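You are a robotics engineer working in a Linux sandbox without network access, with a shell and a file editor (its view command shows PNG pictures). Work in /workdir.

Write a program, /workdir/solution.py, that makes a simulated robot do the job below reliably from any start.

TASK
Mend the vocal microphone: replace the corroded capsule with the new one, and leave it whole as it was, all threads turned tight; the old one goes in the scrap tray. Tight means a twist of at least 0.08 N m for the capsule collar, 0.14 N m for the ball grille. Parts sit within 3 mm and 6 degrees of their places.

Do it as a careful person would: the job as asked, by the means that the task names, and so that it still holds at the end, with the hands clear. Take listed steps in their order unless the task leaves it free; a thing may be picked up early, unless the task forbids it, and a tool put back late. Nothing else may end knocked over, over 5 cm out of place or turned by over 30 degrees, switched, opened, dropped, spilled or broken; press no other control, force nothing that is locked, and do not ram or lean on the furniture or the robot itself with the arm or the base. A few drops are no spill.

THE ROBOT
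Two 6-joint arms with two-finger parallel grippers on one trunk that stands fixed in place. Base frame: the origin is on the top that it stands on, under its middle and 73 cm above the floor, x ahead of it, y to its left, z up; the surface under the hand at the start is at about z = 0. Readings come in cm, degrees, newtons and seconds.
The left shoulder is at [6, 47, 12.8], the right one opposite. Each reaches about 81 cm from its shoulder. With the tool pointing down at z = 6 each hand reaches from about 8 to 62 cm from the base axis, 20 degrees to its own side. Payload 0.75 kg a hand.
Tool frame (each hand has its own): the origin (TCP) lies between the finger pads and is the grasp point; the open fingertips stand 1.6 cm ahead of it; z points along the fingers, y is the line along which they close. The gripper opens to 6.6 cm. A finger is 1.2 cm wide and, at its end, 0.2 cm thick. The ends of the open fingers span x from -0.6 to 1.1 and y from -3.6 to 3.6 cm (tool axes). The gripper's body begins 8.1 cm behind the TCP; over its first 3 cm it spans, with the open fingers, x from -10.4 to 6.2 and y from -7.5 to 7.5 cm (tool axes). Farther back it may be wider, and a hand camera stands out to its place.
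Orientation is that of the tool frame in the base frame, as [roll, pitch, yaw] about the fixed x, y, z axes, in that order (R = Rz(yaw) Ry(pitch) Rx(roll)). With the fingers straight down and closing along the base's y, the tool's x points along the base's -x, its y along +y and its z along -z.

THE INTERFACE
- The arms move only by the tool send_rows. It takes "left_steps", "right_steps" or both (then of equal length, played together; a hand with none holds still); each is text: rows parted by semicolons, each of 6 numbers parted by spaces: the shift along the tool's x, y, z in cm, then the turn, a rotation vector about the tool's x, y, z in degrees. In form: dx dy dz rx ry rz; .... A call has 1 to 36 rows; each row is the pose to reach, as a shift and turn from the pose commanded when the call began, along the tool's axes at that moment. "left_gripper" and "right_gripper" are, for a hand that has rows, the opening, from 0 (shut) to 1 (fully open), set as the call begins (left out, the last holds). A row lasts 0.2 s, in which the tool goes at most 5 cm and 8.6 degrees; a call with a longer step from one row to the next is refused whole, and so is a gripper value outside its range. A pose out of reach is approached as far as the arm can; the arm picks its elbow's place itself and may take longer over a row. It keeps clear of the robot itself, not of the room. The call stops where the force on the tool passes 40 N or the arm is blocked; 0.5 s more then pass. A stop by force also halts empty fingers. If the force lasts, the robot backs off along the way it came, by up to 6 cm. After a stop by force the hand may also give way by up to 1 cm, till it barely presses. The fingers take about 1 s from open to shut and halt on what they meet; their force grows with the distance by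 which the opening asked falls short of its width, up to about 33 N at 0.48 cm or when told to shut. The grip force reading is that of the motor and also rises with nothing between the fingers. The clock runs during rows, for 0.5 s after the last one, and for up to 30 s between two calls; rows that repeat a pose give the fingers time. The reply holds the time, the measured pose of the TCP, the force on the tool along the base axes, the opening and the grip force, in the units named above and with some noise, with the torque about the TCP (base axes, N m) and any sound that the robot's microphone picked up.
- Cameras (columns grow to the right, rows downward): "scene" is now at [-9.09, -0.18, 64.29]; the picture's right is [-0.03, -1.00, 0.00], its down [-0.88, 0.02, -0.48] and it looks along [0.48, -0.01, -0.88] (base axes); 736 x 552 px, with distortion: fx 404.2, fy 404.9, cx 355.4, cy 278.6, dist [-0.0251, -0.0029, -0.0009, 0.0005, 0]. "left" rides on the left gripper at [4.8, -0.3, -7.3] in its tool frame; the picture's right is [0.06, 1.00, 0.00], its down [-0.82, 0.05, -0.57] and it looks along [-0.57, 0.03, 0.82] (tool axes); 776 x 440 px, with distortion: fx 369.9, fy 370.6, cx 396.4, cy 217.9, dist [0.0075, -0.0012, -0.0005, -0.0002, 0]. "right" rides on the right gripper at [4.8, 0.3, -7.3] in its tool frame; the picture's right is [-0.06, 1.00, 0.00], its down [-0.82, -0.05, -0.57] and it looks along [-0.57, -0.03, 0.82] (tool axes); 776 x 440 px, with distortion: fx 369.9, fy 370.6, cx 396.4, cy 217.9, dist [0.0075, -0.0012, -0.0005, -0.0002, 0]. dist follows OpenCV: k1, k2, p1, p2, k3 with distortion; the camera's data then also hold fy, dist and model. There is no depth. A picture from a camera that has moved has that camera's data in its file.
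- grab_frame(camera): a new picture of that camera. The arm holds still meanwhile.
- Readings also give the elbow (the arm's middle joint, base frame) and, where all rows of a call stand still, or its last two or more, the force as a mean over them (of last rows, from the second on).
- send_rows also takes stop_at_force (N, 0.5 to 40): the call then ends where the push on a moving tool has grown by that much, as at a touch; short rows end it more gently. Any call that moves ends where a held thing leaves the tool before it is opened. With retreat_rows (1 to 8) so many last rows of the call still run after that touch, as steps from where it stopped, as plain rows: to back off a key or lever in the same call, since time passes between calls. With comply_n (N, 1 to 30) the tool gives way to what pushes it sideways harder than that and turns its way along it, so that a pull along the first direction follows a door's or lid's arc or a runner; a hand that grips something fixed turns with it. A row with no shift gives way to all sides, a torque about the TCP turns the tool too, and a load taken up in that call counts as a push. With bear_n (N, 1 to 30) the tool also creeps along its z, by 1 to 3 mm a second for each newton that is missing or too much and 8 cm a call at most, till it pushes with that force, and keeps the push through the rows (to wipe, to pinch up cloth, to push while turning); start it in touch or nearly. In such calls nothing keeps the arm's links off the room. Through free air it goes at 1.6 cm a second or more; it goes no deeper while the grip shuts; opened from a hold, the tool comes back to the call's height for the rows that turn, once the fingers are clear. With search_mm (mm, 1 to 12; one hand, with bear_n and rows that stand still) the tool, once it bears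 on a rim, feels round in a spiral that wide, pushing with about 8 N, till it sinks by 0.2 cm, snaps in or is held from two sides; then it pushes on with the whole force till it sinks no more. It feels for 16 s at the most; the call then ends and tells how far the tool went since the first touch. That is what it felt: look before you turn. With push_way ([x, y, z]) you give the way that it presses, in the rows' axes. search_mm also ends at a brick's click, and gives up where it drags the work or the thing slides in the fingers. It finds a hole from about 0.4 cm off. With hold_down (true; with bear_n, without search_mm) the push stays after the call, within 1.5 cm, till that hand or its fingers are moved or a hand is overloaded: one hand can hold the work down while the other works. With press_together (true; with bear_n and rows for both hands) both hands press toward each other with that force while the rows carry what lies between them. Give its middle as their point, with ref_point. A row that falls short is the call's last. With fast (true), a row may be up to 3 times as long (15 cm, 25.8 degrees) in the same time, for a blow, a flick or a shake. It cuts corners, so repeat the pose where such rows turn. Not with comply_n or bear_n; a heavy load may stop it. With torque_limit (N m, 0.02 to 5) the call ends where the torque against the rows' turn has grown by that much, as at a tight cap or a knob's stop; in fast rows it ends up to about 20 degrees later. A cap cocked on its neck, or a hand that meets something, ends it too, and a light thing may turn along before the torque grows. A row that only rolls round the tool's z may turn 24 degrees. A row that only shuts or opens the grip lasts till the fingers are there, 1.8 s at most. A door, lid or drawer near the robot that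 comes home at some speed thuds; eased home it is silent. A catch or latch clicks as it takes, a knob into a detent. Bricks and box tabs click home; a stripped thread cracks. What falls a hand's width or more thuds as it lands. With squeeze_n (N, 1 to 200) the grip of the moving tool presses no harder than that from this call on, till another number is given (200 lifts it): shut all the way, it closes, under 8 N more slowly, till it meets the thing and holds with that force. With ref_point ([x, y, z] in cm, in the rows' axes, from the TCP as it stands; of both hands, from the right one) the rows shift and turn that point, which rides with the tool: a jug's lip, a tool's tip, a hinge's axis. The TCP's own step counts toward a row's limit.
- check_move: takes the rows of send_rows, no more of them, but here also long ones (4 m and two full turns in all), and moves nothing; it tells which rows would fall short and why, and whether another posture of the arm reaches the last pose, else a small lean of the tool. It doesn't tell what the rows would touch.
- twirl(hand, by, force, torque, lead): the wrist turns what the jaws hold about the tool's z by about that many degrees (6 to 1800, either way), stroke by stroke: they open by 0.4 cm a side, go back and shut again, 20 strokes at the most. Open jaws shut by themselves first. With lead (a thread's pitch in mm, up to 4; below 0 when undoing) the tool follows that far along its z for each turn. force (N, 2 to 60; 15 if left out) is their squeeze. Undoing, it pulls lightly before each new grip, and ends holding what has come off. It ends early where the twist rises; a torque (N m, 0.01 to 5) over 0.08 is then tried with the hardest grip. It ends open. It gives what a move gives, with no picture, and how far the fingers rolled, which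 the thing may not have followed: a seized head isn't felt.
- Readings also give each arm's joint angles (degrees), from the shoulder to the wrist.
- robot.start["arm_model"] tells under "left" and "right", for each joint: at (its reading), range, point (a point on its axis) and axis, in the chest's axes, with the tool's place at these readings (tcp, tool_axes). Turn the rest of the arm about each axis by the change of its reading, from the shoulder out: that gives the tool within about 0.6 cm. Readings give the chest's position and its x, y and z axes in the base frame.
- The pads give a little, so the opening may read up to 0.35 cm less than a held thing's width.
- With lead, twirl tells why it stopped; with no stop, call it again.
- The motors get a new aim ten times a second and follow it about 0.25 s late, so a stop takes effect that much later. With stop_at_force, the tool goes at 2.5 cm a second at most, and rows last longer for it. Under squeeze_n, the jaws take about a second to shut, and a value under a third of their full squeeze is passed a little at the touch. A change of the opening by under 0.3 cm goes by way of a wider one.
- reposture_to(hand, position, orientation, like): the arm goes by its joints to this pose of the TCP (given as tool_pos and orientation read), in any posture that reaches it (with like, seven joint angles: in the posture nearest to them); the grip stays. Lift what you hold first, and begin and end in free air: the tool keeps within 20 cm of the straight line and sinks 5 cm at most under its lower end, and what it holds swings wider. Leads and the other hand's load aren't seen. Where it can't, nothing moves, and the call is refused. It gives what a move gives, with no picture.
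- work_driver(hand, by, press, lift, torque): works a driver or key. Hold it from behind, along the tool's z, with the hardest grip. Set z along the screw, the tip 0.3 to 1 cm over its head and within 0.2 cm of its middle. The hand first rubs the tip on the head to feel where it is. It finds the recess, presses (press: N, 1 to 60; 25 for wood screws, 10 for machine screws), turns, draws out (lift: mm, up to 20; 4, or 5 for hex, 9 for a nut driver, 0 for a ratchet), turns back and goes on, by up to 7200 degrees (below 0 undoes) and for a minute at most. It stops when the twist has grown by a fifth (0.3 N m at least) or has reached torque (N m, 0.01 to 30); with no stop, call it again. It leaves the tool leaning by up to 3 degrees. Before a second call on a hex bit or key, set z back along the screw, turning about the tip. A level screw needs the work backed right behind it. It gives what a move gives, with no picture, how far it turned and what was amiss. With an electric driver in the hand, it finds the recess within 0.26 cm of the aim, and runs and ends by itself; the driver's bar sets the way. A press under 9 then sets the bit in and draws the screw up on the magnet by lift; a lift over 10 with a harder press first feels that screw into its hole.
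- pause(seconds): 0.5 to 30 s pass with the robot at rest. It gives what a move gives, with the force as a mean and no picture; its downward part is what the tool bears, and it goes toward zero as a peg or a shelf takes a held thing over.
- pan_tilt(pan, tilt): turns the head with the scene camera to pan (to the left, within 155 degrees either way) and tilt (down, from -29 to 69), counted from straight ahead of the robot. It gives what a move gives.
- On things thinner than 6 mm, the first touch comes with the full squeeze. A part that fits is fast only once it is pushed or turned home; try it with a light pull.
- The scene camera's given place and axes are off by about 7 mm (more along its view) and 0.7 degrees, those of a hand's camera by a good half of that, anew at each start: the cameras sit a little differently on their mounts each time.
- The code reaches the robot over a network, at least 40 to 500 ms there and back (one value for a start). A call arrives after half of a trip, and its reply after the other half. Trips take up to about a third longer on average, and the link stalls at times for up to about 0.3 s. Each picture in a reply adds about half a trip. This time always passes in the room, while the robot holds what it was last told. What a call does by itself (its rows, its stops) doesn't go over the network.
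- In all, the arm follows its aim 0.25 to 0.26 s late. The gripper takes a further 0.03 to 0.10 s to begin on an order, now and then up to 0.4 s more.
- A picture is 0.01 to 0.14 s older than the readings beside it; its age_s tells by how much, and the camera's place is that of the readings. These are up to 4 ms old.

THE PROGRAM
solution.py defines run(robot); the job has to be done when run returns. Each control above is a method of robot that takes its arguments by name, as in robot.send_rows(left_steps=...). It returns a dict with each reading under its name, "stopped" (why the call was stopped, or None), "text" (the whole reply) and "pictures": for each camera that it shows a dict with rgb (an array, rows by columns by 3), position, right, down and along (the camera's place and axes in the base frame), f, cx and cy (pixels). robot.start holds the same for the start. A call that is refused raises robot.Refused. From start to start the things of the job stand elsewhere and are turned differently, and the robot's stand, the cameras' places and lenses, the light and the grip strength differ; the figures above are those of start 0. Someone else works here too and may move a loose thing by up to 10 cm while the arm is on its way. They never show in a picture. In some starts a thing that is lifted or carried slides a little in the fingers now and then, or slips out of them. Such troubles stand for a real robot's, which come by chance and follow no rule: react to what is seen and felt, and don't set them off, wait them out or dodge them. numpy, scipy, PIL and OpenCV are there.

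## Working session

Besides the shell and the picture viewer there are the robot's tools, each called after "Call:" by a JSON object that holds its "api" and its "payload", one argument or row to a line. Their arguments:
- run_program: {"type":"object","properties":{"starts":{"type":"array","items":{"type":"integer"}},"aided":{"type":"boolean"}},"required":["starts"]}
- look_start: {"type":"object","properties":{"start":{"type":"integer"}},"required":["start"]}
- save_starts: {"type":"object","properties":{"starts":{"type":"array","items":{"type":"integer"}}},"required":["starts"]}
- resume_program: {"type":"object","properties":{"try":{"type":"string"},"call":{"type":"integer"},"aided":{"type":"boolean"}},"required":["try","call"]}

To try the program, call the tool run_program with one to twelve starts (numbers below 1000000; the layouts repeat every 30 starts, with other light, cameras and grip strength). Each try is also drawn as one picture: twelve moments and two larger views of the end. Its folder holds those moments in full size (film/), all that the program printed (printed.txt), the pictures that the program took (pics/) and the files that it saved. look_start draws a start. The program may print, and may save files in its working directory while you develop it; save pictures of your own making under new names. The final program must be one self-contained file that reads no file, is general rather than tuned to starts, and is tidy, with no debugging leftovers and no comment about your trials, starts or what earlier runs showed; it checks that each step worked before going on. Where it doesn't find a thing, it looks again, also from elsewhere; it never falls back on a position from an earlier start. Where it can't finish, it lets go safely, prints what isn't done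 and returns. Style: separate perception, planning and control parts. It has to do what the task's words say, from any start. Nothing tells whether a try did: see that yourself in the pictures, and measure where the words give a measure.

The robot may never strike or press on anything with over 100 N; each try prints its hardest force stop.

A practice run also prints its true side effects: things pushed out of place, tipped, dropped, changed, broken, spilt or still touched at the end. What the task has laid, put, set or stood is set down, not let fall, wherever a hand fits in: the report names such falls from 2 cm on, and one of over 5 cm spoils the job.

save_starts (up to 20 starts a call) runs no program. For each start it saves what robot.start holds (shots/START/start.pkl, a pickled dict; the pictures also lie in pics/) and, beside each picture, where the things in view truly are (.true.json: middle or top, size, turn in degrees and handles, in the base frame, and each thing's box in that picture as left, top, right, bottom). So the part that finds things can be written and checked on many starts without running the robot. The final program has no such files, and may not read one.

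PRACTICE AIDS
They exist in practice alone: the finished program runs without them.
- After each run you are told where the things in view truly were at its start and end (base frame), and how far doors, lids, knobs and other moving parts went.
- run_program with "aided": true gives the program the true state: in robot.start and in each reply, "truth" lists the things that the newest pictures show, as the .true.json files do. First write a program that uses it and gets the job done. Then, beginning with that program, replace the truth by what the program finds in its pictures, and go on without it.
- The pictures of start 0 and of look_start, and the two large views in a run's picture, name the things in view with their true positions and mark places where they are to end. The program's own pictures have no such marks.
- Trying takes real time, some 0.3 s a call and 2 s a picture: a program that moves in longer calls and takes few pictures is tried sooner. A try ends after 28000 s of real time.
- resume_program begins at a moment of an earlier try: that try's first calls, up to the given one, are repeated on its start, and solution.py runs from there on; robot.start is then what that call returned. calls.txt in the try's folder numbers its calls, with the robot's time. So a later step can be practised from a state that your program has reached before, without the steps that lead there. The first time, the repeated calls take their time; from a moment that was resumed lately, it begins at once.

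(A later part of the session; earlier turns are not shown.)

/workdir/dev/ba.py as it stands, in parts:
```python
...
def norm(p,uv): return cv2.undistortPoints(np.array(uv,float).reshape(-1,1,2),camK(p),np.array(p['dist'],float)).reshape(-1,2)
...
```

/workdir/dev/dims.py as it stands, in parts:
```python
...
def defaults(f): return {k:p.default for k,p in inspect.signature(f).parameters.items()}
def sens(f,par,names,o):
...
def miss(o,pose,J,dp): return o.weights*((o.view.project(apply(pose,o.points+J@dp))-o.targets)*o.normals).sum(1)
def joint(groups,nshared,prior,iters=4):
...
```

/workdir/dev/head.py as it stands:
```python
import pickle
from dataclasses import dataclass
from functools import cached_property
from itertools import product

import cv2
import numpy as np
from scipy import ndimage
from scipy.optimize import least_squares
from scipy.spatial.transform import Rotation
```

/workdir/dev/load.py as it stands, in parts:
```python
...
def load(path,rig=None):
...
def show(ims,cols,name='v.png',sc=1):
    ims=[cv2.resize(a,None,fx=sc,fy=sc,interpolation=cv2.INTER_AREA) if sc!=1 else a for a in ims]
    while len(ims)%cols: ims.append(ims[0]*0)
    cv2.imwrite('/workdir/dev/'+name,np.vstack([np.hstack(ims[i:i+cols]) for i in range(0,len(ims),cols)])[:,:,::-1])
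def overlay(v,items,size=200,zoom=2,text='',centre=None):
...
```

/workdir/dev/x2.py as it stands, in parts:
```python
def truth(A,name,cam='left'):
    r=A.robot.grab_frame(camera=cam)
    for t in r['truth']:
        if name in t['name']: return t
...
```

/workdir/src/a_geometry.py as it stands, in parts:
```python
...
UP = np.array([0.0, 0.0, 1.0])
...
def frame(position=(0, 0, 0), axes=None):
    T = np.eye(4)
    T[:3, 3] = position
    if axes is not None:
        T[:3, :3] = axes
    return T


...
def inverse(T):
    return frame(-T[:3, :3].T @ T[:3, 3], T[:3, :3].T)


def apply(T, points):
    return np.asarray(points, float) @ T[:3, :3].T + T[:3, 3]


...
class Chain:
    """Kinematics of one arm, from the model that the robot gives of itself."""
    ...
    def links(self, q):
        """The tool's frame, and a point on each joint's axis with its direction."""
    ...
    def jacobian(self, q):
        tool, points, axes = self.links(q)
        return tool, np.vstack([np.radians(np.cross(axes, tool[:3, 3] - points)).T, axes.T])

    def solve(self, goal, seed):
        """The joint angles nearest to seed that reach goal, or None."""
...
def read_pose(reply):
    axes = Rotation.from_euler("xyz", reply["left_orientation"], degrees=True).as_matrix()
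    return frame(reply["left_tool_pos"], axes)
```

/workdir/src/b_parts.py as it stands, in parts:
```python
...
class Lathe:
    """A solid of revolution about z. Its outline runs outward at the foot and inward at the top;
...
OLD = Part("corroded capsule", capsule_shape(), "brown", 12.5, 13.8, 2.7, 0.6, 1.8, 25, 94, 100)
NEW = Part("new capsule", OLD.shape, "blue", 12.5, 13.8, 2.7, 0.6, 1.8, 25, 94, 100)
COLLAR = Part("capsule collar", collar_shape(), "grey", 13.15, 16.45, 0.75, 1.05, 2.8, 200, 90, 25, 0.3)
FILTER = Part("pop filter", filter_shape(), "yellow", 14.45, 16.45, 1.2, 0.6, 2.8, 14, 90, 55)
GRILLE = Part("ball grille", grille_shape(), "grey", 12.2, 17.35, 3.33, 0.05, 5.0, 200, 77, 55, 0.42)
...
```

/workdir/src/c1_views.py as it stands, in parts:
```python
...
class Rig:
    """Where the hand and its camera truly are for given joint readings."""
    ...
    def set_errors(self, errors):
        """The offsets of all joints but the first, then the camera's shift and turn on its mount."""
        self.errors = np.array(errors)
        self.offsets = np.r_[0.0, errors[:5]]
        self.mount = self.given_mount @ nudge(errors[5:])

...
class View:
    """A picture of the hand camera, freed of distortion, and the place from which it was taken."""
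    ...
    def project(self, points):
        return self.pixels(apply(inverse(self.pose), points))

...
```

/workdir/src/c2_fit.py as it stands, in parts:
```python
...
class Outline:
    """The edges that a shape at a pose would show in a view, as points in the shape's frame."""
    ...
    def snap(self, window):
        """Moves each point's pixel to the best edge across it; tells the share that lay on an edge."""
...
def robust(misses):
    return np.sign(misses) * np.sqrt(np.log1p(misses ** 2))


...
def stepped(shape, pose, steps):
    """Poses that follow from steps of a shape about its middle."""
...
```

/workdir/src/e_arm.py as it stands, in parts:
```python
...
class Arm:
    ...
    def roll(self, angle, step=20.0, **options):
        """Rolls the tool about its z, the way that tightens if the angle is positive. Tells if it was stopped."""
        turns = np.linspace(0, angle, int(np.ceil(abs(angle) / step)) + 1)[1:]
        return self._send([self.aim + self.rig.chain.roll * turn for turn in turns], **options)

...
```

```bash
cd /workdir; python3 - <<'E'
import pickle,numpy as np
np.set_printoptions(precision=2,suppress=True,linewidth=220)
L=pickle.load(open('runs/028_start0/log.pkl','rb'))
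for r in L['log']:
    if 268<=r[0]<=292: print(r[0],r[2],r[3],r[4],np.array(r[5])[[0,1,3,4,5,6]],r[11],r[6],r[8],r[9])
print(L['start']['arm_model']['left']['range'])
E
sed -n 270,292p runs/028_start0/calls.txt | cut -c1-260
```

```text
268 {} [20.0, 0.07, 16.35] [-179.4, -1.2, 104.3] [73.2 28.2 62.   0.5 91.1 -2.6] [72.96 27.48 61.14  0.85 91.99 -2.78] [1.1, -4.6, 2.7] 3.6 None
269 {} [20.1, 0.06, 15.68] [-179.6, -1.1, 104.3] [73.1 28.2 63.3  0.3 89.7 -2.6] [72.96 27.99 62.49  0.54 90.62 -2.67] [0.6, -1.1, 2.7] 3.6 None
270 {'left_gripper': 0.0, 'squeeze_n': 25} [20.19, 0.07, 15.51] [-179.8, -1.3, 104.3] [73.1 28.4 63.3  0.1 89.7 -2.6] [73.06 28.56 63.65  0.36 89.3  -2.54] [1.1, -4.0, 8.4] 1.67 None
271 {} [20.17, 0.09, 15.66] [-179.8, -1.4, 104.3] [73.1 28.4 63.   0.1 90.1 -2.6] [73.06 28.56 63.65  0.36 89.3  -2.54] [-1.0, 4.0, -3.8] 1.67 None
272 {} [20.17, 0.08, 16.28] [-179.8, -1.3, 104.3] [73.1 28.4 61.8  0.1 91.2 -2.6] [72.98 28.21 62.33  0.23 90.33 -2.67] [-2.5, 4.6, -2.7] 1.67 None
273 {} [20.23, 0.06, 16.81] [-179.9, -1.3, 104.3] [73.1 28.4 60.8  0.  92.2 -2.6] [72.95 28.12 61.48  0.23 91.14 -2.69] [-1.9, 7.8, -3.0] 1.67 None
274 {} [20.22, 0.07, 17.4] [-179.9, -1.2, 104.3] [73.1 28.4 59.6  0.  93.2 -2.6] [72.94 28.61 60.62  0.23 91.96 -2.69] [-3.2, 9.3, -3.6] 1.67 None
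275 {} [20.23, 0.04, 17.48] [-179.9, -1.3, 104.3] [73.1 28.5 59.4  0.  93.4 -2.6] [72.9  28.48 59.68  0.33 92.86 -2.74] [-2.6, 9.7, -3.0] 1.67 None
276 {} [20.2, 0.09, 17.97] [-179.9, -1.4, 104.3] [73.1 28.5 58.4  0.  94.6 -2.6] [72.91 28.96 58.92  0.38 93.59 -2.74] [-3.1, 7.1, -3.0] 1.67 None
277 {} [20.19, 0.04, 18.43] [-179.9, -1.3, 104.3] [73.1 28.6 57.3  0.1 95.5 -2.6] [72.92 28.73 57.95  0.44 94.52 -2.74] [-2.1, 8.8, -3.3] 1.67 None
278 {} [20.21, 0.08, 18.85] [-179.7, -1.4, 104.3] [73.1 28.8 56.2  0.2 96.4 -2.7] [72.9  29.   56.91  0.5  95.43 -2.76] [-3.0, 8.7, -3.4] 1.67 None
280 {} [19.31, -13.59, 8.03] [-179.8, 18.6, 104.6] [77.8 46.2 48.3 -0.7 67.   2.5] [72.87 29.03 55.92  0.56 96.34 -2.81] [0.7, -3.4, 2.4] 1.67 None
282 {} [19.18, -13.42, 6.26] [-179.8, 18.9, 104.4] [77.9 46.  52.1 -0.6 63.1  2.3] [77.78 45.92 48.81 -0.32 66.68  2.39] [3.8, -14.3, -0.9] 1.67 None
283 {} [19.06, -13.45, 7.13] [-179.7, 19.8, 104.3] [78.  44.8 52.8 -0.6 62.7  2.3] [78.01 43.81 52.96 -0.37 62.53  2.46] [3.3, -13.8, -0.7] 1.67 None
284 {} [19.17, -13.48, 7.38] [-179.9, 19.8, 104.5] [78.  44.8 52.3 -0.9 63.2  2.7] [78.01 43.02 53.14 -0.41 62.45  2.61] [-0.2, -1.4, -3.9] 1.67 None
285 {} [19.15, -13.56, 6.96] [-179.8, 20.3, 104.7] [78.  44.7 53.4 -0.8 61.6  2.8] [77.87 42.9  52.31 -0.53 62.89  2.76] [2.8, -12.2, -1.8] 1.67 None
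286 {} [19.15, -13.58, 6.61] [-179.9, 20.6, 104.2] [78.  44.7 54.2 -0.7 60.5  2.4] [77.85 43.02 54.06 -0.37 61.24  2.59] [-0.5, 1.1, -1.0] 1.67 None
287 {} [19.09, -13.54, 6.31] [-179.7, 20.6, 104.3] [78.  44.7 54.8 -0.6 59.9  2.3] [77.79 43.83 54.78 -0.28 60.4   2.34] [0.9, -4.9, 1.7] 1.67 None
288 {} [19.09, -13.52, 7.21] [-179.7, 20.0, 104.4] [78.  44.7 52.8 -0.6 62.4  2.4] [77.8  44.22 55.2  -0.26 59.9   2.59] [-1.4, 6.3, -2.5] 1.67 None
289 {} [19.13, -13.54, 7.57] [-179.7, 20.0, 104.6] [78.  44.7 52.2 -0.6 63.1  2.6] [77.95 43.79 53.02 -0.33 62.16  2.63] [1.3, -7.1, -1.2] 1.67 None
290 {} [19.15, -13.6, 7.94] [-179.7, 20.5, 104.5] [78.  44.4 52.2 -0.7 63.   2.6] [77.91 42.91 52.68 -0.39 62.63  2.7 ] [2.2, -11.0, -2.1] 1.67 None
291 {} [19.06, -13.35, 8.28] [-179.7, 19.6, 104.5] [78.  44.3 51.5 -0.6 64.7  2.6] [77.89 42.64 52.27 -0.38 63.25  2.52] [0.6, -2.3, -4.5] 1.67 None
292 {'seconds': 1.5} [19.08, -13.37, 8.43] [-179.7, 19.7, 104.6] [78.  44.2 51.3 -0.6 64.8  2.6] [77.86 42.63 51.01 -0.39 64.74  2.53] [-0.8, -2.5, -3.6] 1.67 None
[[-175.0, 175.0], [-104.0, 70.0], [0.0, 0.0], [2.0, 178.0], [-175.0, 175.0], [-105.0, 126.0], [-175.0, 175.0]]
270 395.1 s send_rows
271 396.3 s send_rows
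272 397.3 s send_rows
273 398.2 s send_rows
274 399.2 s send_rows
275 400.1 s send_rows
276 401.1 s send_rows
277 402.1 s send_rows
278 403.0 s send_rows
279 403.2 s grab_frame
280 407.5 s send_rows
281 407.8 s grab_frame
282 409.1 s send_rows
283 410.0 s send_rows
284 411.0 s send_rows
285 411.9 s send_rows
286 413.0 s send_rows
287 413.9 s send_rows
288 414.9 s send_rows
289 415.8 s send_rows
290 416.8 s send_rows
291 417.8 s send_rows
292 420.0 s pause
```

View /workdir/runs/028_start0/film.png

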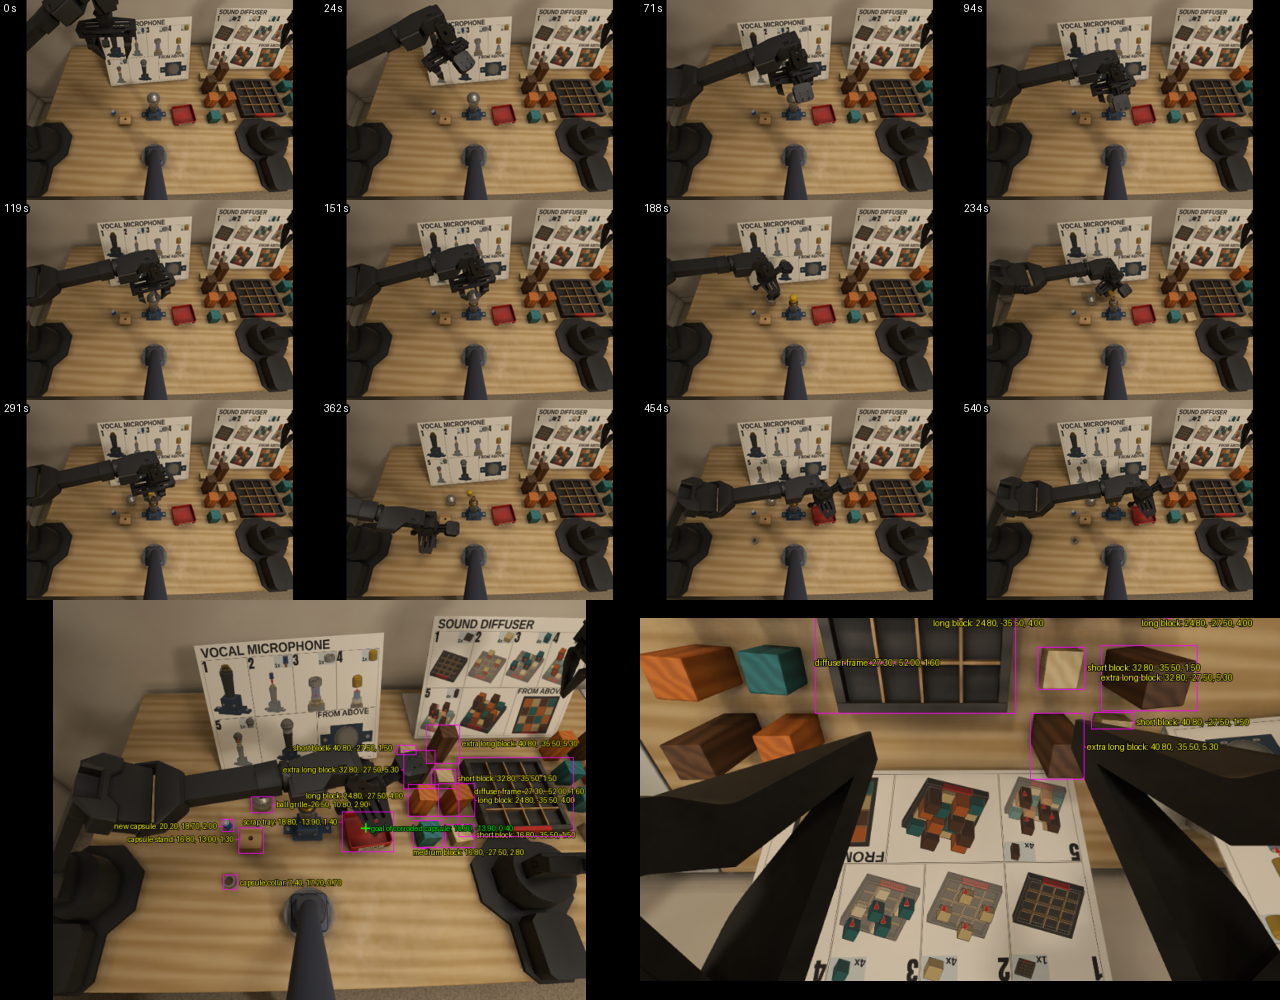

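```bash
cd /workdir; cat dev/load.py | head -40; cat > dev/t_fric.py <<'E'
import sys,pickle,numpy as np
sys.path.insert(0,'dev'); from load import *
np.set_printoptions(precision=2,suppress=True,linewidth=220)
def data(run):
    L=pickle.load(open(run+'/log.pkl','rb')); ch=Chain(L['start'],'left'); log=L['log']; out=[]
    for r,n in zip(log,log[1:]):
        q=ch.solve(read_pose({'left_tool_pos':r[3],'left_orientation':r[4]}),np.array(r[5])[Chain.JOINTS])
        tool,J=ch.jacobian(q); Jm=np.vstack([np.degrees(J[:3])/100,J[3:]])
        tau=-Jm.T@np.r_[r[6],r[7]]
        _,pts,ax=ch.links(q)
        out.append(dict(n=r[0],q=q,aim=n[11],tau=tau,tool=tool,pts=pts,k=r[2],F=np.array(r[6]),stop=r[9]))
    return out
if __name__=='__main__':
    D=data(sys.argv[1])
    for a,b in zip(D,D[1:]):
        if b['n']<45 or 95<b['n']<135 or 225<b['n']<293:
            print(b['n'],'dq',b['q']-a['q'],'lag',b['aim']-b['q'],'tau',b['tau'],'r %.0f'%np.linalg.norm(b['tool'][:2,3]-[6,47]))
E
python3 dev/t_fric.py runs/028_start0 | awk 'NR%1==0' | cut -c1-170 | sed -n '1,32p;100,140p'
```

```text
import glob,os,time,sys
for _f in ['/workdir/dev/head.py']+sorted(glob.glob('/workdir/src/*.py')): exec(compile(open(_f).read(),_f,'exec'))
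np.set_printoptions(precision=2,suppress=True,linewidth=200)
def load(path,rig=None):
    d=pickle.load(open(path if path.endswith('pkl') else path+'/log.pkl','rb')); rig=rig or Rig(d['start']); views=[]; last=d['start']
    for i,(n,k,r,tag) in enumerate(d['log']):
        if n=='grab_frame':
            if 'left' not in r['pictures']: continue
            p=dict(r['pictures']['left']); p['rgb']=cv2.imdecode(p['rgb'],1)
            v=View(p,rig,np.array(last['left_joint angles'])[Chain.JOINTS],last['left_gripper_width']); v.tag=tag; v.call=i+1; v.truth={t['name']:t for t in r.get('truth',[])}; views.append(v)
        elif 'left_tool_pos' in r: last=r
    return d,rig,views
def show(ims,cols,name='v.png',sc=1):
    ims=[cv2.resize(a,None,fx=sc,fy=sc,interpolation=cv2.INTER_AREA) if sc!=1 else a for a in ims]
    while len(ims)%cols: ims.append(ims[0]*0)
    cv2.imwrite('/workdir/dev/'+name,np.vstack([np.hstack(ims[i:i+cols]) for i in range(0,len(ims),cols)])[:,:,::-1])
def overlay(v,items,size=200,zoom=2,text='',centre=None):
    "items: (shape,pose[,others])"
    O=[Outline(v,*it) for it in items]; allp=np.concatenate([o.pixels for o in O])
    c=centre if centre is not None else (np.array(v.size)/2 if not len(allp) else (allp.min(0)+allp.max(0))/2)
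    M=np.array([[zoom,0,zoom*(size/2-c[0])],[0,zoom,zoom*(size/2-c[1])]]); a=cv2.warpAffine(v.rgb,M,(int(size*zoom),)*2,flags=cv2.INTER_CUBIC)
    for o in O:
        if not len(o.points): continue
        s=o.snap(2)
        for p,w in zip(o.pixels@M[:,:2].T+M[:,2],s): cv2.circle(a,tuple(int(x*8) for x in p),7,(0,255,0) if w>.4 else (255,0,255),-1,cv2.LINE_AA,3)
    cv2.putText(a,text,(4,16),0,.5,(0,255,255),1); return a
import json
def load_pic(path,rig,width,q=None):
    j=json.load(open(path.replace('.png','.json'))); j['rgb']=cv2.imread(path)[:,:,::-1].copy()
    return View(j,rig,np.array([69,10,80,0,90,60.]) if q is None else q,width)
3 dq [21.04 -0.54  3.07 10.24 -9.32 30.35] lag [ 0.14 -0.24  0.28  0.38 -0.11  0.3 ] tau [ 0.49 -0.31  1.1   0.11  0.69  0.01] r 26
5 dq [  9.9    6.36  -6.9  -16.31 -15.64  68.04] lag [ 0.24  0.43 -0.46  0.   -0.08  0.27] tau [ 0.24 -0.24 -1.67  0.2  -1.   -0.03] r 34
7 dq [  2.86  19.78 -23.21   7.33  15.3  -64.73] lag [ 0.03  0.61 -0.6   0.4   0.41 -0.56] tau [ 0.27 -0.3  -2.21  0.51 -1.41 -0.02] r 40
9 dq [  1.38  14.56 -23.07 -13.78   4.33 -35.94] lag [-0.08  0.18  0.12 -0.11 -0.21 -0.23] tau [-0.27 -1.17 -2.66 -0.14 -1.79 -0.01] r 47
11 dq [  0.19   2.29  -3.43  -0.6    0.94 -54.45] lag [-0.01  0.39 -0.47  0.25  0.23 -0.4 ] tau [ 0.31 -0.23 -0.98  0.1  -0.94 -0.02] r 48
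13 dq [ -3.09 -19.45  29.2   -1.41   8.34  10.93] lag [-0.42 -1.15  0.84  0.07  0.15  0.04] tau [-0.08 -0.3   1.96 -0.05  1.62  0.02] r 34
15 dq [ -7.16   8.13 -11.94   1.48 -14.43 -71.25] lag [-0.3   0.45 -0.66  0.3   0.02 -0.23] tau [-0.15  0.33 -0.67 -0.04 -0.88 -0.03] r 44
17 dq [ -3.67 -22.67  29.84  -7.85 -12.84 -48.3 ] lag [-0.32 -0.53 -0.01  0.02  0.07 -0.34] tau [-0.35  0.16  1.93 -0.12  1.08 -0.03] r 34
19 dq [ -2.25 -11.78  11.56  -3.93  14.52  70.86] lag [-0.29 -0.32  0.27 -0.11  0.35  0.3 ] tau [-0.2   0.05  1.71  0.08  1.1   0.02] r 23
21 dq [  7.13 -17.78  12.91   7.09 -18.04  74.08] lag [ 0.27  0.08  0.02 -0.07 -0.02  0.11] tau [ 0.11 -0.07  1.26  0.23  0.64  0.  ] r 22
23 dq [   9.28   66.25  -71.71    4.83   22.03 -116.84] lag [-0.02  0.35 -0.53  0.3  -0.01 -0.2 ] tau [ 0.31 -1.25 -2.49  0.1  -1.66 -0.02] r 49
25 dq [-0.19 -0.01 -0.65  0.3  -0.13 69.49] lag [-0.14 -0.54  0.25  0.23 -0.31  0.32] tau [-0.29 -1.   -1.74 -0.09 -1.09  0.03] r 49
27 dq [ 0.02 -0.12  1.    0.06 -0.23 90.41] lag [-0.04 -0.59  0.21  0.25 -0.18  0.1 ] tau [ 0.14  1.02  1.67  0.12  0.96 -0.02] r 49
29 dq [ 0.01  0.05 -0.54 -0.01 -0.24 89.93] lag [-0.08 -0.76 -0.03  0.25  0.12  0.11] tau [ 0.21  0.46  1.96  0.13  1.63 -0.  ] r 49
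31 dq [   0.13   -0.52    2.73   -0.13   -1.55 -244.51] lag [ 0.05 -1.44  0.61  0.2  -0.3  -0.31] tau [-0.44 -0.21  0.88 -0.16  1.08 -0.  ] r 49
32 dq [ 0.01  0.   -0.04  0.    0.04  0.01] lag [ 0.04 -1.44  0.65  0.2  -0.34 -0.32] tau [ 0.28 -0.4   0.94  0.11  1.24 -0.04] r 49
33 dq [-0.01 -0.75  2.55 -0.09 -2.3  -0.23] lag [-0.05 -1.5   0.8   0.34 -0.42 -0.28] tau [-0.27 -0.02  2.54 -0.16  2.39  0.01] r 49
34 dq [-0.   -0.27  2.   -0.   -1.73 -0.01] lag [-0.13 -1.64  0.91  0.45 -0.59 -0.37] tau [ 0.01  0.6   2.97 -0.07  2.36  0.01] r 49
35 dq [ 0.01 -0.57  2.16  0.1  -1.88 -0.39] lag [-0.12 -1.39  0.49  0.41 -0.3  -0.04] tau [ 0.    0.21  2.56  0.03  2.14 -0.01] r 49
36 dq [-0.03 -0.05  1.72 -0.   -1.68 -0.03] lag [-0.09 -0.96  0.09  0.38  0.08  0.28] tau [-0.19  0.73  2.68 -0.06  1.94 -0.02] r 49
37 dq [ 0.03  0.02  0.91  0.01 -0.93  0.43] lag [-0.06 -1.12  0.32  0.37 -0.1   0.06] tau [0.34 0.84 2.7  0.19 1.87 0.06] r 49
38 dq [-0.03 -0.05  1.23 -0.   -1.18 -0.03] lag [-0.06 -1.32  0.49  0.37 -0.27 -0.07] tau [0.28 0.34 2.44 0.16 1.91 0.01] r 49
39 dq [-0.   -0.05  1.35  0.01 -1.49 -0.01] lag [ 0.01 -1.09  0.57  0.36 -0.21 -0.08] tau [-0.08  1.02  2.41  0.01  1.46 -0.  ] r 49
40 dq [ 0.05 -0.1   1.95  0.   -1.86  0.14] lag [-0.02 -0.52 -0.03  0.35  0.35 -0.22] tau [ 0.02  0.13  1.71 -0.02  1.32 -0.01] r 49
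41 dq [ 0.01  0.06 -0.55 -0.11  0.69 -0.18] lag [-0.1  -0.15 -0.45  0.46  0.3  -0.22] tau [-0.41 -1.17 -2.06 -0.22 -1.05 -0.01] r 49
42 dq [ 0.01  0.08 -0.14  0.3   0.08 -0.  ] lag [-0.11 -0.22 -0.31  0.16  0.22 -0.22] tau [-0.   -0.45 -0.89  0.05 -0.52 -0.01] r 49
43 dq [-0.   -0.08  0.11  0.   -0.13 -0.  ] lag [-0.11 -0.14 -0.42  0.16  0.35 -0.21] tau [-0.18 -0.39 -1.   -0.05 -0.66 -0.  ] r 49
44 dq [-0.01  0.02 -0.03 -0.1  -0.09 -0.  ] lag [-0.13 -0.13  0.07  0.29  0.1  -0.15] tau [ 0.15  0.53  0.18 -0.04 -0.11 -0.01] r 49
96 dq [-12.98 -12.01  46.82  -0.09 -34.67 -88.05] lag [-0.02  0.07  0.87  0.04 -0.52  0.27] tau [-0.3   0.76  0.61 -0.13 -0.04 -0.03] r 42
98 dq [-0.    0.27  1.65 -0.1  -2.13  0.13] lag [ 0.32  0.35  0.62 -0.31 -0.36  0.64] tau [ 0.16  1.06  0.95 -0.    0.08 -0.04] r 42
99 dq [ 0.14  0.66  0.28 -0.32 -0.65  0.37] lag [ 0.25  0.19  0.76 -0.2  -0.55  0.45] tau [ 0.25  0.83  0.66  0.08 -0.05 -0.02] r 42
100 dq [ 0.06  0.41  0.75  0.   -1.36  0.16] lag [ 0.18  0.21  0.67 -0.21 -0.37  0.25] tau [-0.16  0.74  0.78 -0.1   0.07  0.03] r 42
263 dq [-0.09 -0.26  1.92 -0.   -1.56  0.1 ] lag [-0.24 -1.48  0.68  0.47 -0.39  0.11] tau [-0.44  0.81  2.84 -0.13  2.18 -0.01] r 49
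264 dq [ 0.   -0.07  1.41 -0.   -1.24  0.1 ] lag [-0.14 -1.61  0.86  0.53 -0.55 -0.04] tau [ 0.07  0.85  3.11  0.07  2.36 -0.  ] r 49
265 dq [-0.03 -0.31  1.59  0.01 -1.48  0.07] lag [-0.16 -1.55  0.96  0.58 -0.58 -0.25] tau [-0.13  0.86  2.82 -0.02  2.07  0.03] r 49
266 dq [ 0.05 -0.23  2.03  0.   -1.8   0.04] lag [-0.19 -1.4   0.55  0.64 -0.23 -0.44] tau [-0.43  0.54  2.68 -0.08  2.06  0.02] r 49
267 dq [-0.03 -0.12  1.07  0.49 -0.92 -0.31] lag [-0.28 -0.8   0.74  0.2  -0.5  -0.31] tau [-0.04  0.65  2.   -0.    1.34 -0.  ] r 49
268 dq [-0.08 -0.14  1.74 -0.11 -1.5  -0.1 ] lag [-0.2  -0.15  0.36 -0.01 -0.37 -0.09] tau [-0.14  1.    1.59 -0.09  0.78  0.01] r 49
269 dq [-0.03  0.03  1.23 -0.2  -1.37 -0.04] lag [-0.07  0.4   0.28  0.01 -0.32  0.07] tau [0.12 1.12 0.89 0.01 0.07 0.01] r 49
270 dq [-0.02  0.21 -0.02 -0.21 -0.   -0.02] lag [-0.05  0.19  0.3   0.22 -0.32  0.09] tau [-0.04  3.75  3.09 -0.03  0.54 -0.01] r 49
271 dq [ 0.02  0.01 -0.31 -0.    0.39  0.02] lag [-0.15 -0.18 -0.71  0.09  0.32 -0.05] tau [ 0.14 -1.6  -1.83 -0.02 -0.66 -0.04] r 49
272 dq [ 0.   -0.08 -1.05  0.    1.03  0.  ] lag [-0.18 -0.19 -0.51  0.09  0.09 -0.08] tau [-0.51 -0.99 -1.68 -0.26 -0.86 -0.01] r 49
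273 dq [-0.02  0.09 -1.16 -0.1   1.07 -0.02] lag [-0.17  0.21 -0.21  0.18 -0.15 -0.07] tau [ 0.22 -0.99 -2.3   0.05 -1.43  0.  ] r 49
274 dq [ 0.01 -0.08 -0.99  0.    0.97  0.01] lag [-0.22  0.17 -0.15  0.28 -0.23 -0.11] tau [-0.17 -1.16 -2.78 -0.15 -1.79 -0.01] r 49
275 dq [ 0.    0.17 -0.44 -0.    0.36  0.  ] lag [-0.21  0.48 -0.48  0.34  0.14 -0.12] tau [ 0.18 -0.84 -2.61  0.03 -1.82 -0.02] r 49
276 dq [ 0.02  0.   -0.94 -0.    1.04  0.02] lag [-0.21  0.24 -0.51  0.4   0.04 -0.14] tau [-0.44 -0.89 -2.12 -0.24 -1.34  0.  ] r 49
277 dq [ 0.03  0.1  -1.05  0.01  0.85  0.03] lag [-0.26  0.41 -0.51  0.46  0.09 -0.19] tau [ 0.3  -0.95 -2.43  0.12 -1.63 -0.04] r 49
278 dq [-0.11  0.1  -0.97  0.19  0.98 -0.09] lag [-0.17  0.35 -0.53  0.32  0.02 -0.14] tau [-0.16 -0.99 -2.48  0.   -1.69 -0.01] r 49
280 dq [  4.74  17.45  -8.1   -0.84 -29.35   5.12] lag [ 0.   -0.22  0.46  0.28 -0.28 -0.07] tau [-0.02  1.49  1.44  0.02  0.64  0.  ] r 62
282 dq [ 0.08 -0.27  3.98  0.01 -4.   -0.09] lag [ 0.16 -2.05  0.63  0.22 -0.42  0.1 ] tau [0.39 0.29 2.98 0.11 2.62 0.01] r 62
283 dq [ 0.09 -1.12  0.61  0.08 -0.39 -0.05] lag [ 0.06 -1.72  0.2   0.1  -0.12  0.29] tau [0.16 0.22 2.83 0.13 2.47 0.05] r 62
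284 dq [-0.01  0.07 -0.6  -0.29  0.55  0.31] lag [-0.07 -1.91 -0.02  0.28 -0.22  0.13] tau [-0.34 -2.21 -0.99 -0.14  0.12  0.01] r 62
285 dq [ 0.03 -0.07  1.06 -0.01 -1.49  0.24] lag [-0.13 -1.71  0.67  0.45 -0.39 -0.27] tau [ 0.08 -0.51  2.09  0.08  2.1   0.03] r 62
286 dq [-0.02 -0.06  0.85  0.07 -1.1  -0.51] lag [-0.17 -0.85  0.54  0.47 -0.13 -0.01] tau [-0.15 -0.6  -0.55  0.01 -0.2   0.01] r 62
287 dq [-0.01 -0.01  0.61  0.19 -0.6  -0.  ] lag [-0.15 -0.44  0.35  0.31 -0.03  0.24] tau [-0.14  1.26  1.68  0.05  0.93  0.06] r 62
288 dq [ 0.    0.08 -2.03  0.    2.55  0.08] lag [ 0.   -0.95  0.2   0.23 -0.32  0.2 ] tau [-0.03 -1.78 -2.25  0.03 -1.25  0.02] r 62
289 dq [-0.01 -0.05 -0.6  -0.07  0.65  0.2 ] lag [-0.03 -1.79  0.47  0.24 -0.5   0.07] tau [-0.1  -0.48  1.06 -0.04  1.16 -0.04] r 62
290 dq [-0.01 -0.39  0.12  0.02 -0.24 -0.12] lag [-0.04 -1.66 -0.07  0.23  0.35  0.  ] tau [-0.07 -0.62  1.85 -0.12  2.09 -0.07] r 62
291 dq [ 0.02 -0.05 -0.77  0.04  1.72  0.  ] lag [-0.09 -1.62 -0.56  0.18  0.12  0.02] tau [ 0.05 -2.56 -1.01  0.06  0.26  0.02] r 62
292 dq [-0.   -0.07 -0.15 -0.04  0.11  0.11] lag [-0.09 -1.56 -0.41  0.22  0.01 -0.09] tau [-0.8  -1.96 -0.66 -0.22  0.35 -0.  ] r 62
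```

```bash
cd /workdir; cat > dev/t_fric2.py <<'E'
import sys; sys.path.insert(0,'dev'); from t_fric import *
D=data('runs/028_start0')
for lo,hi in ((31,94),(119,139),(164,230),(260,278),(280,292),(96,117)):
    S=[d for d in D if lo<=d['n']<=hi]
    lag=np.array([d['aim']-d['q'] for d in S]); F=np.array([d['F'] for d in S]); tau=np.array([d['tau'] for d in S])
    A=np.c_[lag[:,[0,1,2,4]],np.ones(len(S))]
    c,*_=np.linalg.lstsq(A,tau[:,:3],rcond=None); print(lo,hi,'tau=',c.T,'res',(tau[:,:3]-A@c).std(0),sep='\n')
for s in (0,1,3,17,21,22):
    d=pickle.load(open(f'runs/024_start{s}/log.pkl','rb'))
    F=np.array([r['left_ft_force'] for n,k,r,t in d['log'] if n=='send_rows']); print(s,F.min(0),F.max(0))
E
python3 dev/t_fric2.py
```

```text
31
94
tau=
[[ 0.66  0.12  0.15  0.02  0.15]
 [ 1.39  0.62  2.43  1.28  0.18]
 [ 1.38 -1.29  3.33  3.04 -0.54]]
res
[0.27 0.65 0.9 ]
119
139
tau=
[[-2.55  0.   -0.62  0.07 -0.28]
 [-2.38  0.7   3.3   3.73  0.01]
 [-7.32 -0.57  4.48  6.08 -0.73]]
res
[0.27 0.29 0.46]
164
230
tau=
[[ 0.51 -0.2   0.21  0.45 -0.  ]
 [ 0.49  0.34  2.17  1.77  0.12]
 [-0.34 -1.69  4.04  4.36 -0.48]]
res
[0.26 0.79 1.13]
260
278
tau=
[[0.71 0.16 0.17 0.07 0.11]
 [5.43 1.48 5.67 5.49 2.14]
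 [6.69 0.29 7.84 8.01 2.33]]
res
[0.21 0.56 0.6 ]
280
292
tau=
[[ 1.53 -0.05  0.51  0.42 -0.12]
 [ 5.06  0.88  2.92  2.61  0.64]
 [ 6.7  -0.82  4.43  5.18 -0.2 ]]
res
[0.19 0.6  1.  ]
96
117
tau=
[[ 0.61  0.12 -0.48 -0.67  0.06]
 [-0.71  2.11 -2.25 -4.27  0.19]
 [ 0.08  0.93 -0.79 -1.99  0.19]]
res
[0.26 0.52 0.39]
0 [-2.8 -6.9 -4.7] [3.6 9.8 2.9]
1 [-3.9 -8.1 -4.9] [ 4.3 10.4  4.2]
3 [-4.1 -7.4 -5.2] [3.7 9.7 4.1]
17 [-3.1 -8.4 -5.5] [4.5 9.8 3.7]
21 [-3.8 -7.1 -5.3] [ 3.9 10.2  3.7]
22 [-3.5 -8.6 -5.2] [ 3.8 10.9  3.6]
```

```bash
cd /workdir; cat dev/dims.py; cat >> dev/load.py <<'E'
PARTS={p.name:p for p in (OLD,NEW,COLLAR,FILTER,GRILLE)}
class Run:
    def __init__(s,path):
        s.path=path; s.L=pickle.load(open(path+'/log.pkl','rb')); s.rig=Rig(s.L['start']); s.rig.set_errors(s.L['errors']); s.mic=s.L['mic']; s.fits=s.L['fits']; s._v={}
    def view(s,i):
        if i not in s._v:
            m=s.L['views'][i]; f=glob.glob(f"{s.path}/pics/*{m['call']:03d}_left.png")[0]
            v=View({**m['pic'],'rgb':cv2.imread(f)[:,:,::-1].copy()},s.rig,m['joints'],m['width']); v.truth=m['truth']; v.call=m['call']; s._v[i]=v
        return s._v[i]
E
cat > dev/t1.py <<'E'
import sys; sys.path.insert(0,'dev'); from load import *
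R=Run('runs/028_start0'); ims=[]
for f in R.fits:
    if f['part'] in ('capsule collar',):
        v=R.view(f['views'][0]); p=PARTS[f['part']]
        ims.append(overlay(v,[(p.shape,f['pose'])],170,3.7,str(f['call'])))
        c=v.project(f['pose'][:3,3]); 
        M=np.array([[3.7,0,3.7*(85-c[0])],[0,3.7,3.7*(100-c[1])]]); ims.append(cv2.warpAffine(v.rgb,M,(629,629),flags=cv2.INTER_CUBIC))
        print(v.truth.get(f['part']))
show(ims,2)
E
python3 dev/t1.py; ls runs/028_start0/pics | head -5
```

```text
"offline fit of dimensions: linearised in the parameters"
from load import *
import inspect
from scipy.sparse import lil_matrix
def defaults(f): return {k:p.default for k,p in inspect.signature(f).parameters.items()}
def sens(f,par,names,o):
    "d points / d params (N,3,k)"
    sh=f(**par); D=np.stack([(f(**{**par,n:par[n]+1e-3}).corners-sh.corners)/1e-3 for n in names],-1) if names else np.zeros(sh.corners.shape+(0,))
    P=o.points
    if isinstance(sh,Wire):
        A=sh.corners[:,0]; S=sh.corners[:,1]-A; Q=P; DA,DB=D[:,0],D[:,1]
    else:
        A=sh.corners; S=sh.sides; Q=np.c_[np.hypot(P[:,0],P[:,1]),P[:,2]]; DA,DB=D,np.roll(D,-1,0)
    t=np.clip(((Q[:,None]-A)*S).sum(-1)/((S*S).sum(-1)+1e-12),0,1); i=np.linalg.norm(Q[:,None]-A-t[...,None]*S,axis=-1).argmin(1); t=t[np.arange(len(Q)),i][:,None,None]
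    d=DA[i]*(1-t)+DB[i]*t
    if isinstance(sh,Wire): return d
    rad=unit(P*[1,1,0]); return rad[:,:,None]*d[:,0:1]+UP[None,:,None]*d[:,1:2]
def miss(o,pose,J,dp): return o.weights*((o.view.project(apply(pose,o.points+J@dp))-o.targets)*o.normals).sum(1)
def joint(groups,nshared,prior,iters=4):
    "groups: list of (x0, fn(x,shared)); Gauss-Newton with Schur structure"
    X=[g[0].copy() for g in groups]; S=np.zeros(nshared)
    for _ in range(iters):
        H=np.diag(1/prior**2); b=-S/prior**2; back=[]
        for x,(_,fn) in zip(X,groups):
            r=fn(x,S); A=np.stack([(fn(x+1e-4*e,S)-r)/1e-4 for e in np.eye(len(x))],1); B=np.stack([(fn(x,S+1e-4*e)-r)/1e-4 for e in np.eye(nshared)],1)
            Ai=np.linalg.inv(A.T@A+1e-6*np.eye(len(x))); H+=B.T@B-B.T@A@Ai@A.T@B; b+=-B.T@r+B.T@A@Ai@A.T@r; back.append((Ai@A.T,r,B))
        d=np.linalg.solve(H,b); S+=d
        for x,(P,r,B) in zip(X,back): x-=P@(r+B@d)
    return X,S,np.sqrt(np.diag(np.linalg.inv(H)))
000_left.json
000_left.png
000_right.json
000_right.png
000_scene.jsonTraceback (most recent call last):
  File "/workdir/dev/t1.py", line 5, in <module>
    v=R.view(f['views'][0]); p=PARTS[f['part']]
  File "/workdir/dev/load.py", line 37, in view
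    m=s.L['views'][i]; f=glob.glob(f"{s.path}/pics/*{m['call']:03d}_left.png")[0]
                         ~~~~~~~~~~~~~~~~~~~~~~~~~~~~~~~~~~~~~~~~~~~~~~~~~~~~~^^^
IndexError: list index out of range
```

View /workdir/dev/v.png

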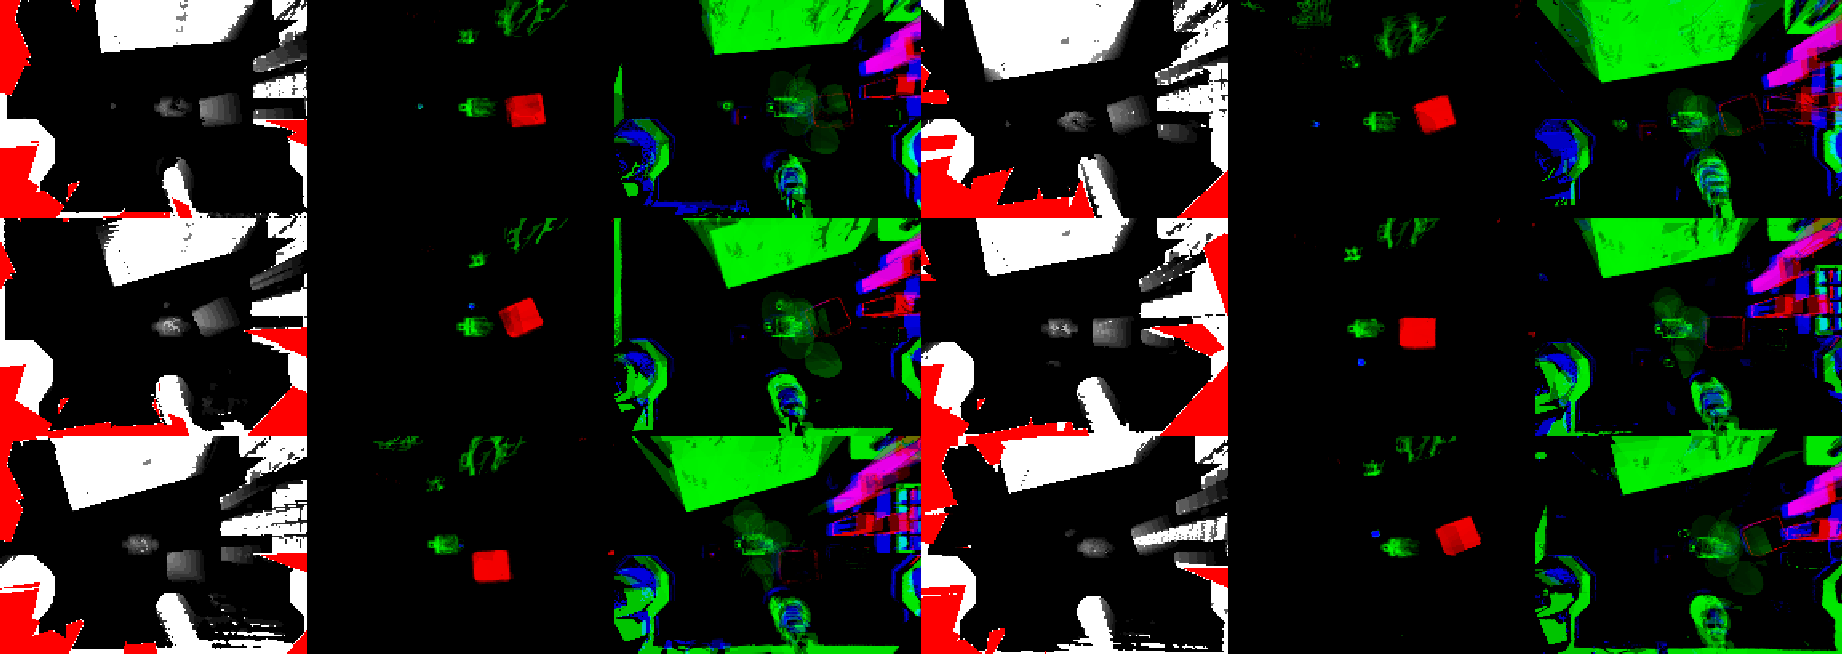

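```bash
cd /workdir; ls runs/028_start0/pics | grep png | tr '\n' ' '; python3 -c "
import pickle
L=pickle.load(open('runs/028_start0/log.pkl','rb')); print([v['call'] for v in L['views']])"
```

```text
000_left.png 000_right.png 000_scene.png 002_left.png 005_left.png 007_left.png 010_left.png 012_left.png 015_left.png 017_left.png 020_left.png 022_left.png 025_left.png 027_left.png 030_left.png 032_left.png 035_left.png 037_left.png 116_left.png 118_left.png 166_left.png 168_left.png 265_left.png 268_left.png 293_left.png 295_left.png 316_left.png 319_left.png [2, 4, 6, 8, 10, 12, 14, 16, 18, 20, 22, 24, 26, 28, 30, 95, 97, 140, 142, 231, 233, 257, 259, 279, 281]
```

```bash
cd /workdir; python3 - <<'E'
s=open('dev/load.py').read()
s=s.replace('''f=glob.glob(f"{s.path}/pics/*{m['call']:03d}_left.png")[0]''','''f=sorted(glob.glob(s.path+'/pics/*_left.png'),key=lambda n:int(os.path.basename(n).split('_')[0]))[i-len(s.L['views'])]''')
open('dev/load.py','w').write(s)
E
python3 dev/t1.py
```

```text
{'name': 'capsule collar', 'centre': [19.8, 0.0, 18.9], 'size': [2.8, 2.8, 1.3], 'yaw': 90.0, 'tilt': 0, 'foot_top_z': [18.2, 19.5]}
{'name': 'capsule collar', 'centre': [7.7, 16.9, 6.0], 'size': [2.8, 2.8, 1.3], 'yaw': -15.0, 'tilt': 4, 'foot_top_z': [5.2, 6.7]}
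```

View /workdir/dev/v.png

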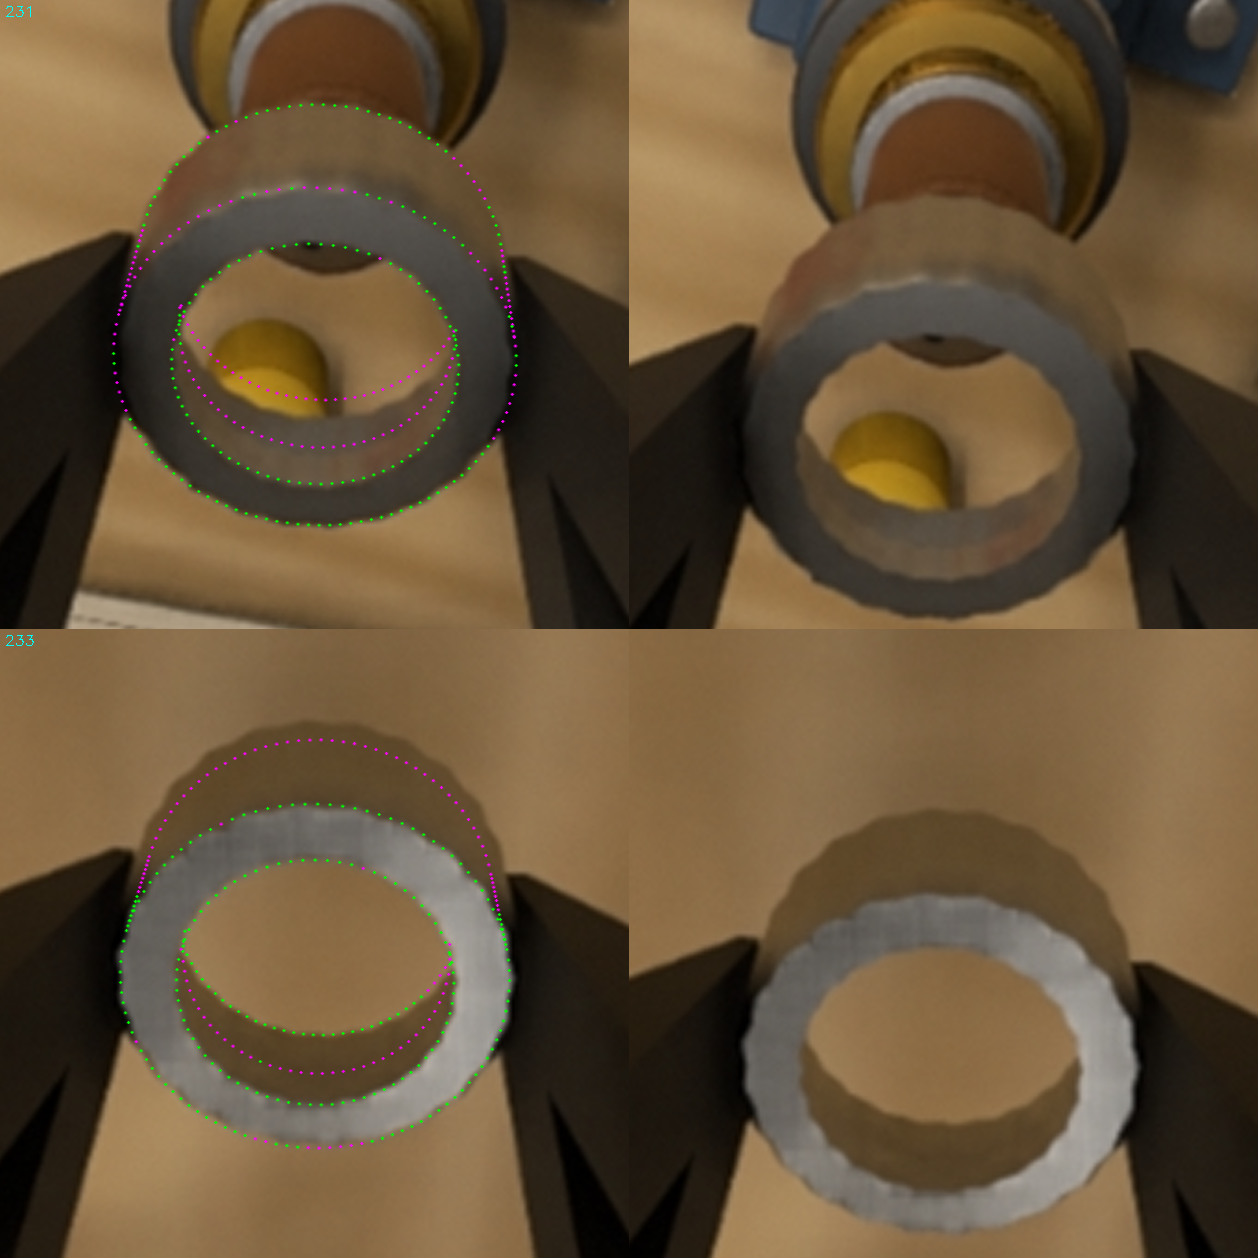

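```bash
cd /workdir; python3 - <<'E'
s=open('dev/dims.py').read()
a=s.index("    if isinstance(sh,Wire):\n        A="); b=s.index("    t=np.clip")
s=s[:a]+"    A=sh.corners; S=sh.sides; Q=np.c_[np.hypot(P[:,0],P[:,1]),P[:,2]]; DA,DB=D,np.roll(D,-1,0)\n"+s[b:]
s=s.replace("    if isinstance(sh,Wire): return d\n","")
s+='''
def fit_dims(f,names,items,par=None,prior=0.1,windows=(6,4,3,2,1.5,1.5)):
    "items: [views,pose,others,true centre or None,sigma,tilt sigma]"
    par={**defaults(f),**(par or {})}
    for win in windows:
        sh=f(**par); groups=[]
        for it in items:
            views,pose,others,true,sig,tsig=it
            O=[Outline(v,sh,pose,others) for v in views]; O=[o for o in O if len(o.points)>5]
            sup=np.concatenate([o.snap(win) for o in O]).mean(); Js=[sens(f,par,names,o) for o in O]
            def fn(x,S,O=O,Js=Js,pose=pose,true=true,sig=sig,tsig=tsig):
                P=stepped(sh,pose,np.r_[x,0])[0]
                r=0.5*robust(np.concatenate([miss(o,P,J,S) for o,J in zip(O,Js)])/max(.7,.3*win))
                c=apply(P,UP*sh.height/2)
                return np.r_[r,(c-true)/sig if true is not None else x[:3]/1.0,P[:2,2]/np.radians(tsig) if tsig else x[3:]/20]
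            groups.append((np.zeros(5),fn)); it.append(sup); del it[6:-1]; it.pop()
        X,S,sd=joint(groups,len(names),np.full(len(names),prior))
        for it,x in zip(items,X): it[1]=stepped(sh,it[1],np.r_[x,0])[0]
        for n,d in zip(names,S): par[n]+=d
    print({n:(round(float(par[n]),3),round(float(s),3)) for n,s in zip(names,sd)})
    return par
'''
open('dev/dims.py','w').write(s)
E
cat > dev/t2.py <<'E'
import sys; sys.path.insert(0,'dev'); from dims import *
R=Run('runs/028_start0')
def cs(r1=1.0,r2=1.36,z2=1.3,r3=0.98,r4=1.36): return Lathe((r1,0,1),(r4,0,1),(r2,z2,1),(r3,z2,1))
items=[]
for f in R.fits:
    if f['part']=='capsule collar':
        v=R.view(f['views'][0]); c=f['true'][0]; print(f['true'],apply(inverse(v.tool),c))
        c=apply(v.tool,[0.4,0,1.25]); items.append([[v],frame(c-UP*.65),(),c,np.array([.1,.1,.04]),0])
par=fit_dims(cs,['r1','r2','z2','r3','r4'],items,windows=(8,8,6,4,3,2,1.5,1.5))
for it in items: print(inverse(it[0][0].tool)@it[1])
show([overlay(it[0][0],[(cs(**par),it[1])],170,3.7) for it in items],2)
E
python3 dev/t2.py
```

```text
(array([20.18,  0.11, 18.9 ]), 0) [0.43 0.1  1.29]
(array([ 7.94, 16.91,  6.  ]), 4) [ 0.36 -0.23  1.25]
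{'r1': (1.134, 0.015), 'r2': (1.305, 0.008), 'z2': (1.207, 0.027), 'r3': (0.947, 0.006), 'r4': (1.404, 0.012)}
[[-0.96 -0.26  0.    0.47]
 [-0.26  0.96 -0.   -0.01]
 [-0.   -0.   -1.    1.86]
 [ 0.    0.    0.    1.  ]]
[[-0.    1.    0.01  0.46]
 [ 1.    0.   -0.   -0.01]
 [-0.    0.01 -1.    1.86]
 [ 0.    0.    0.    1.  ]]
```

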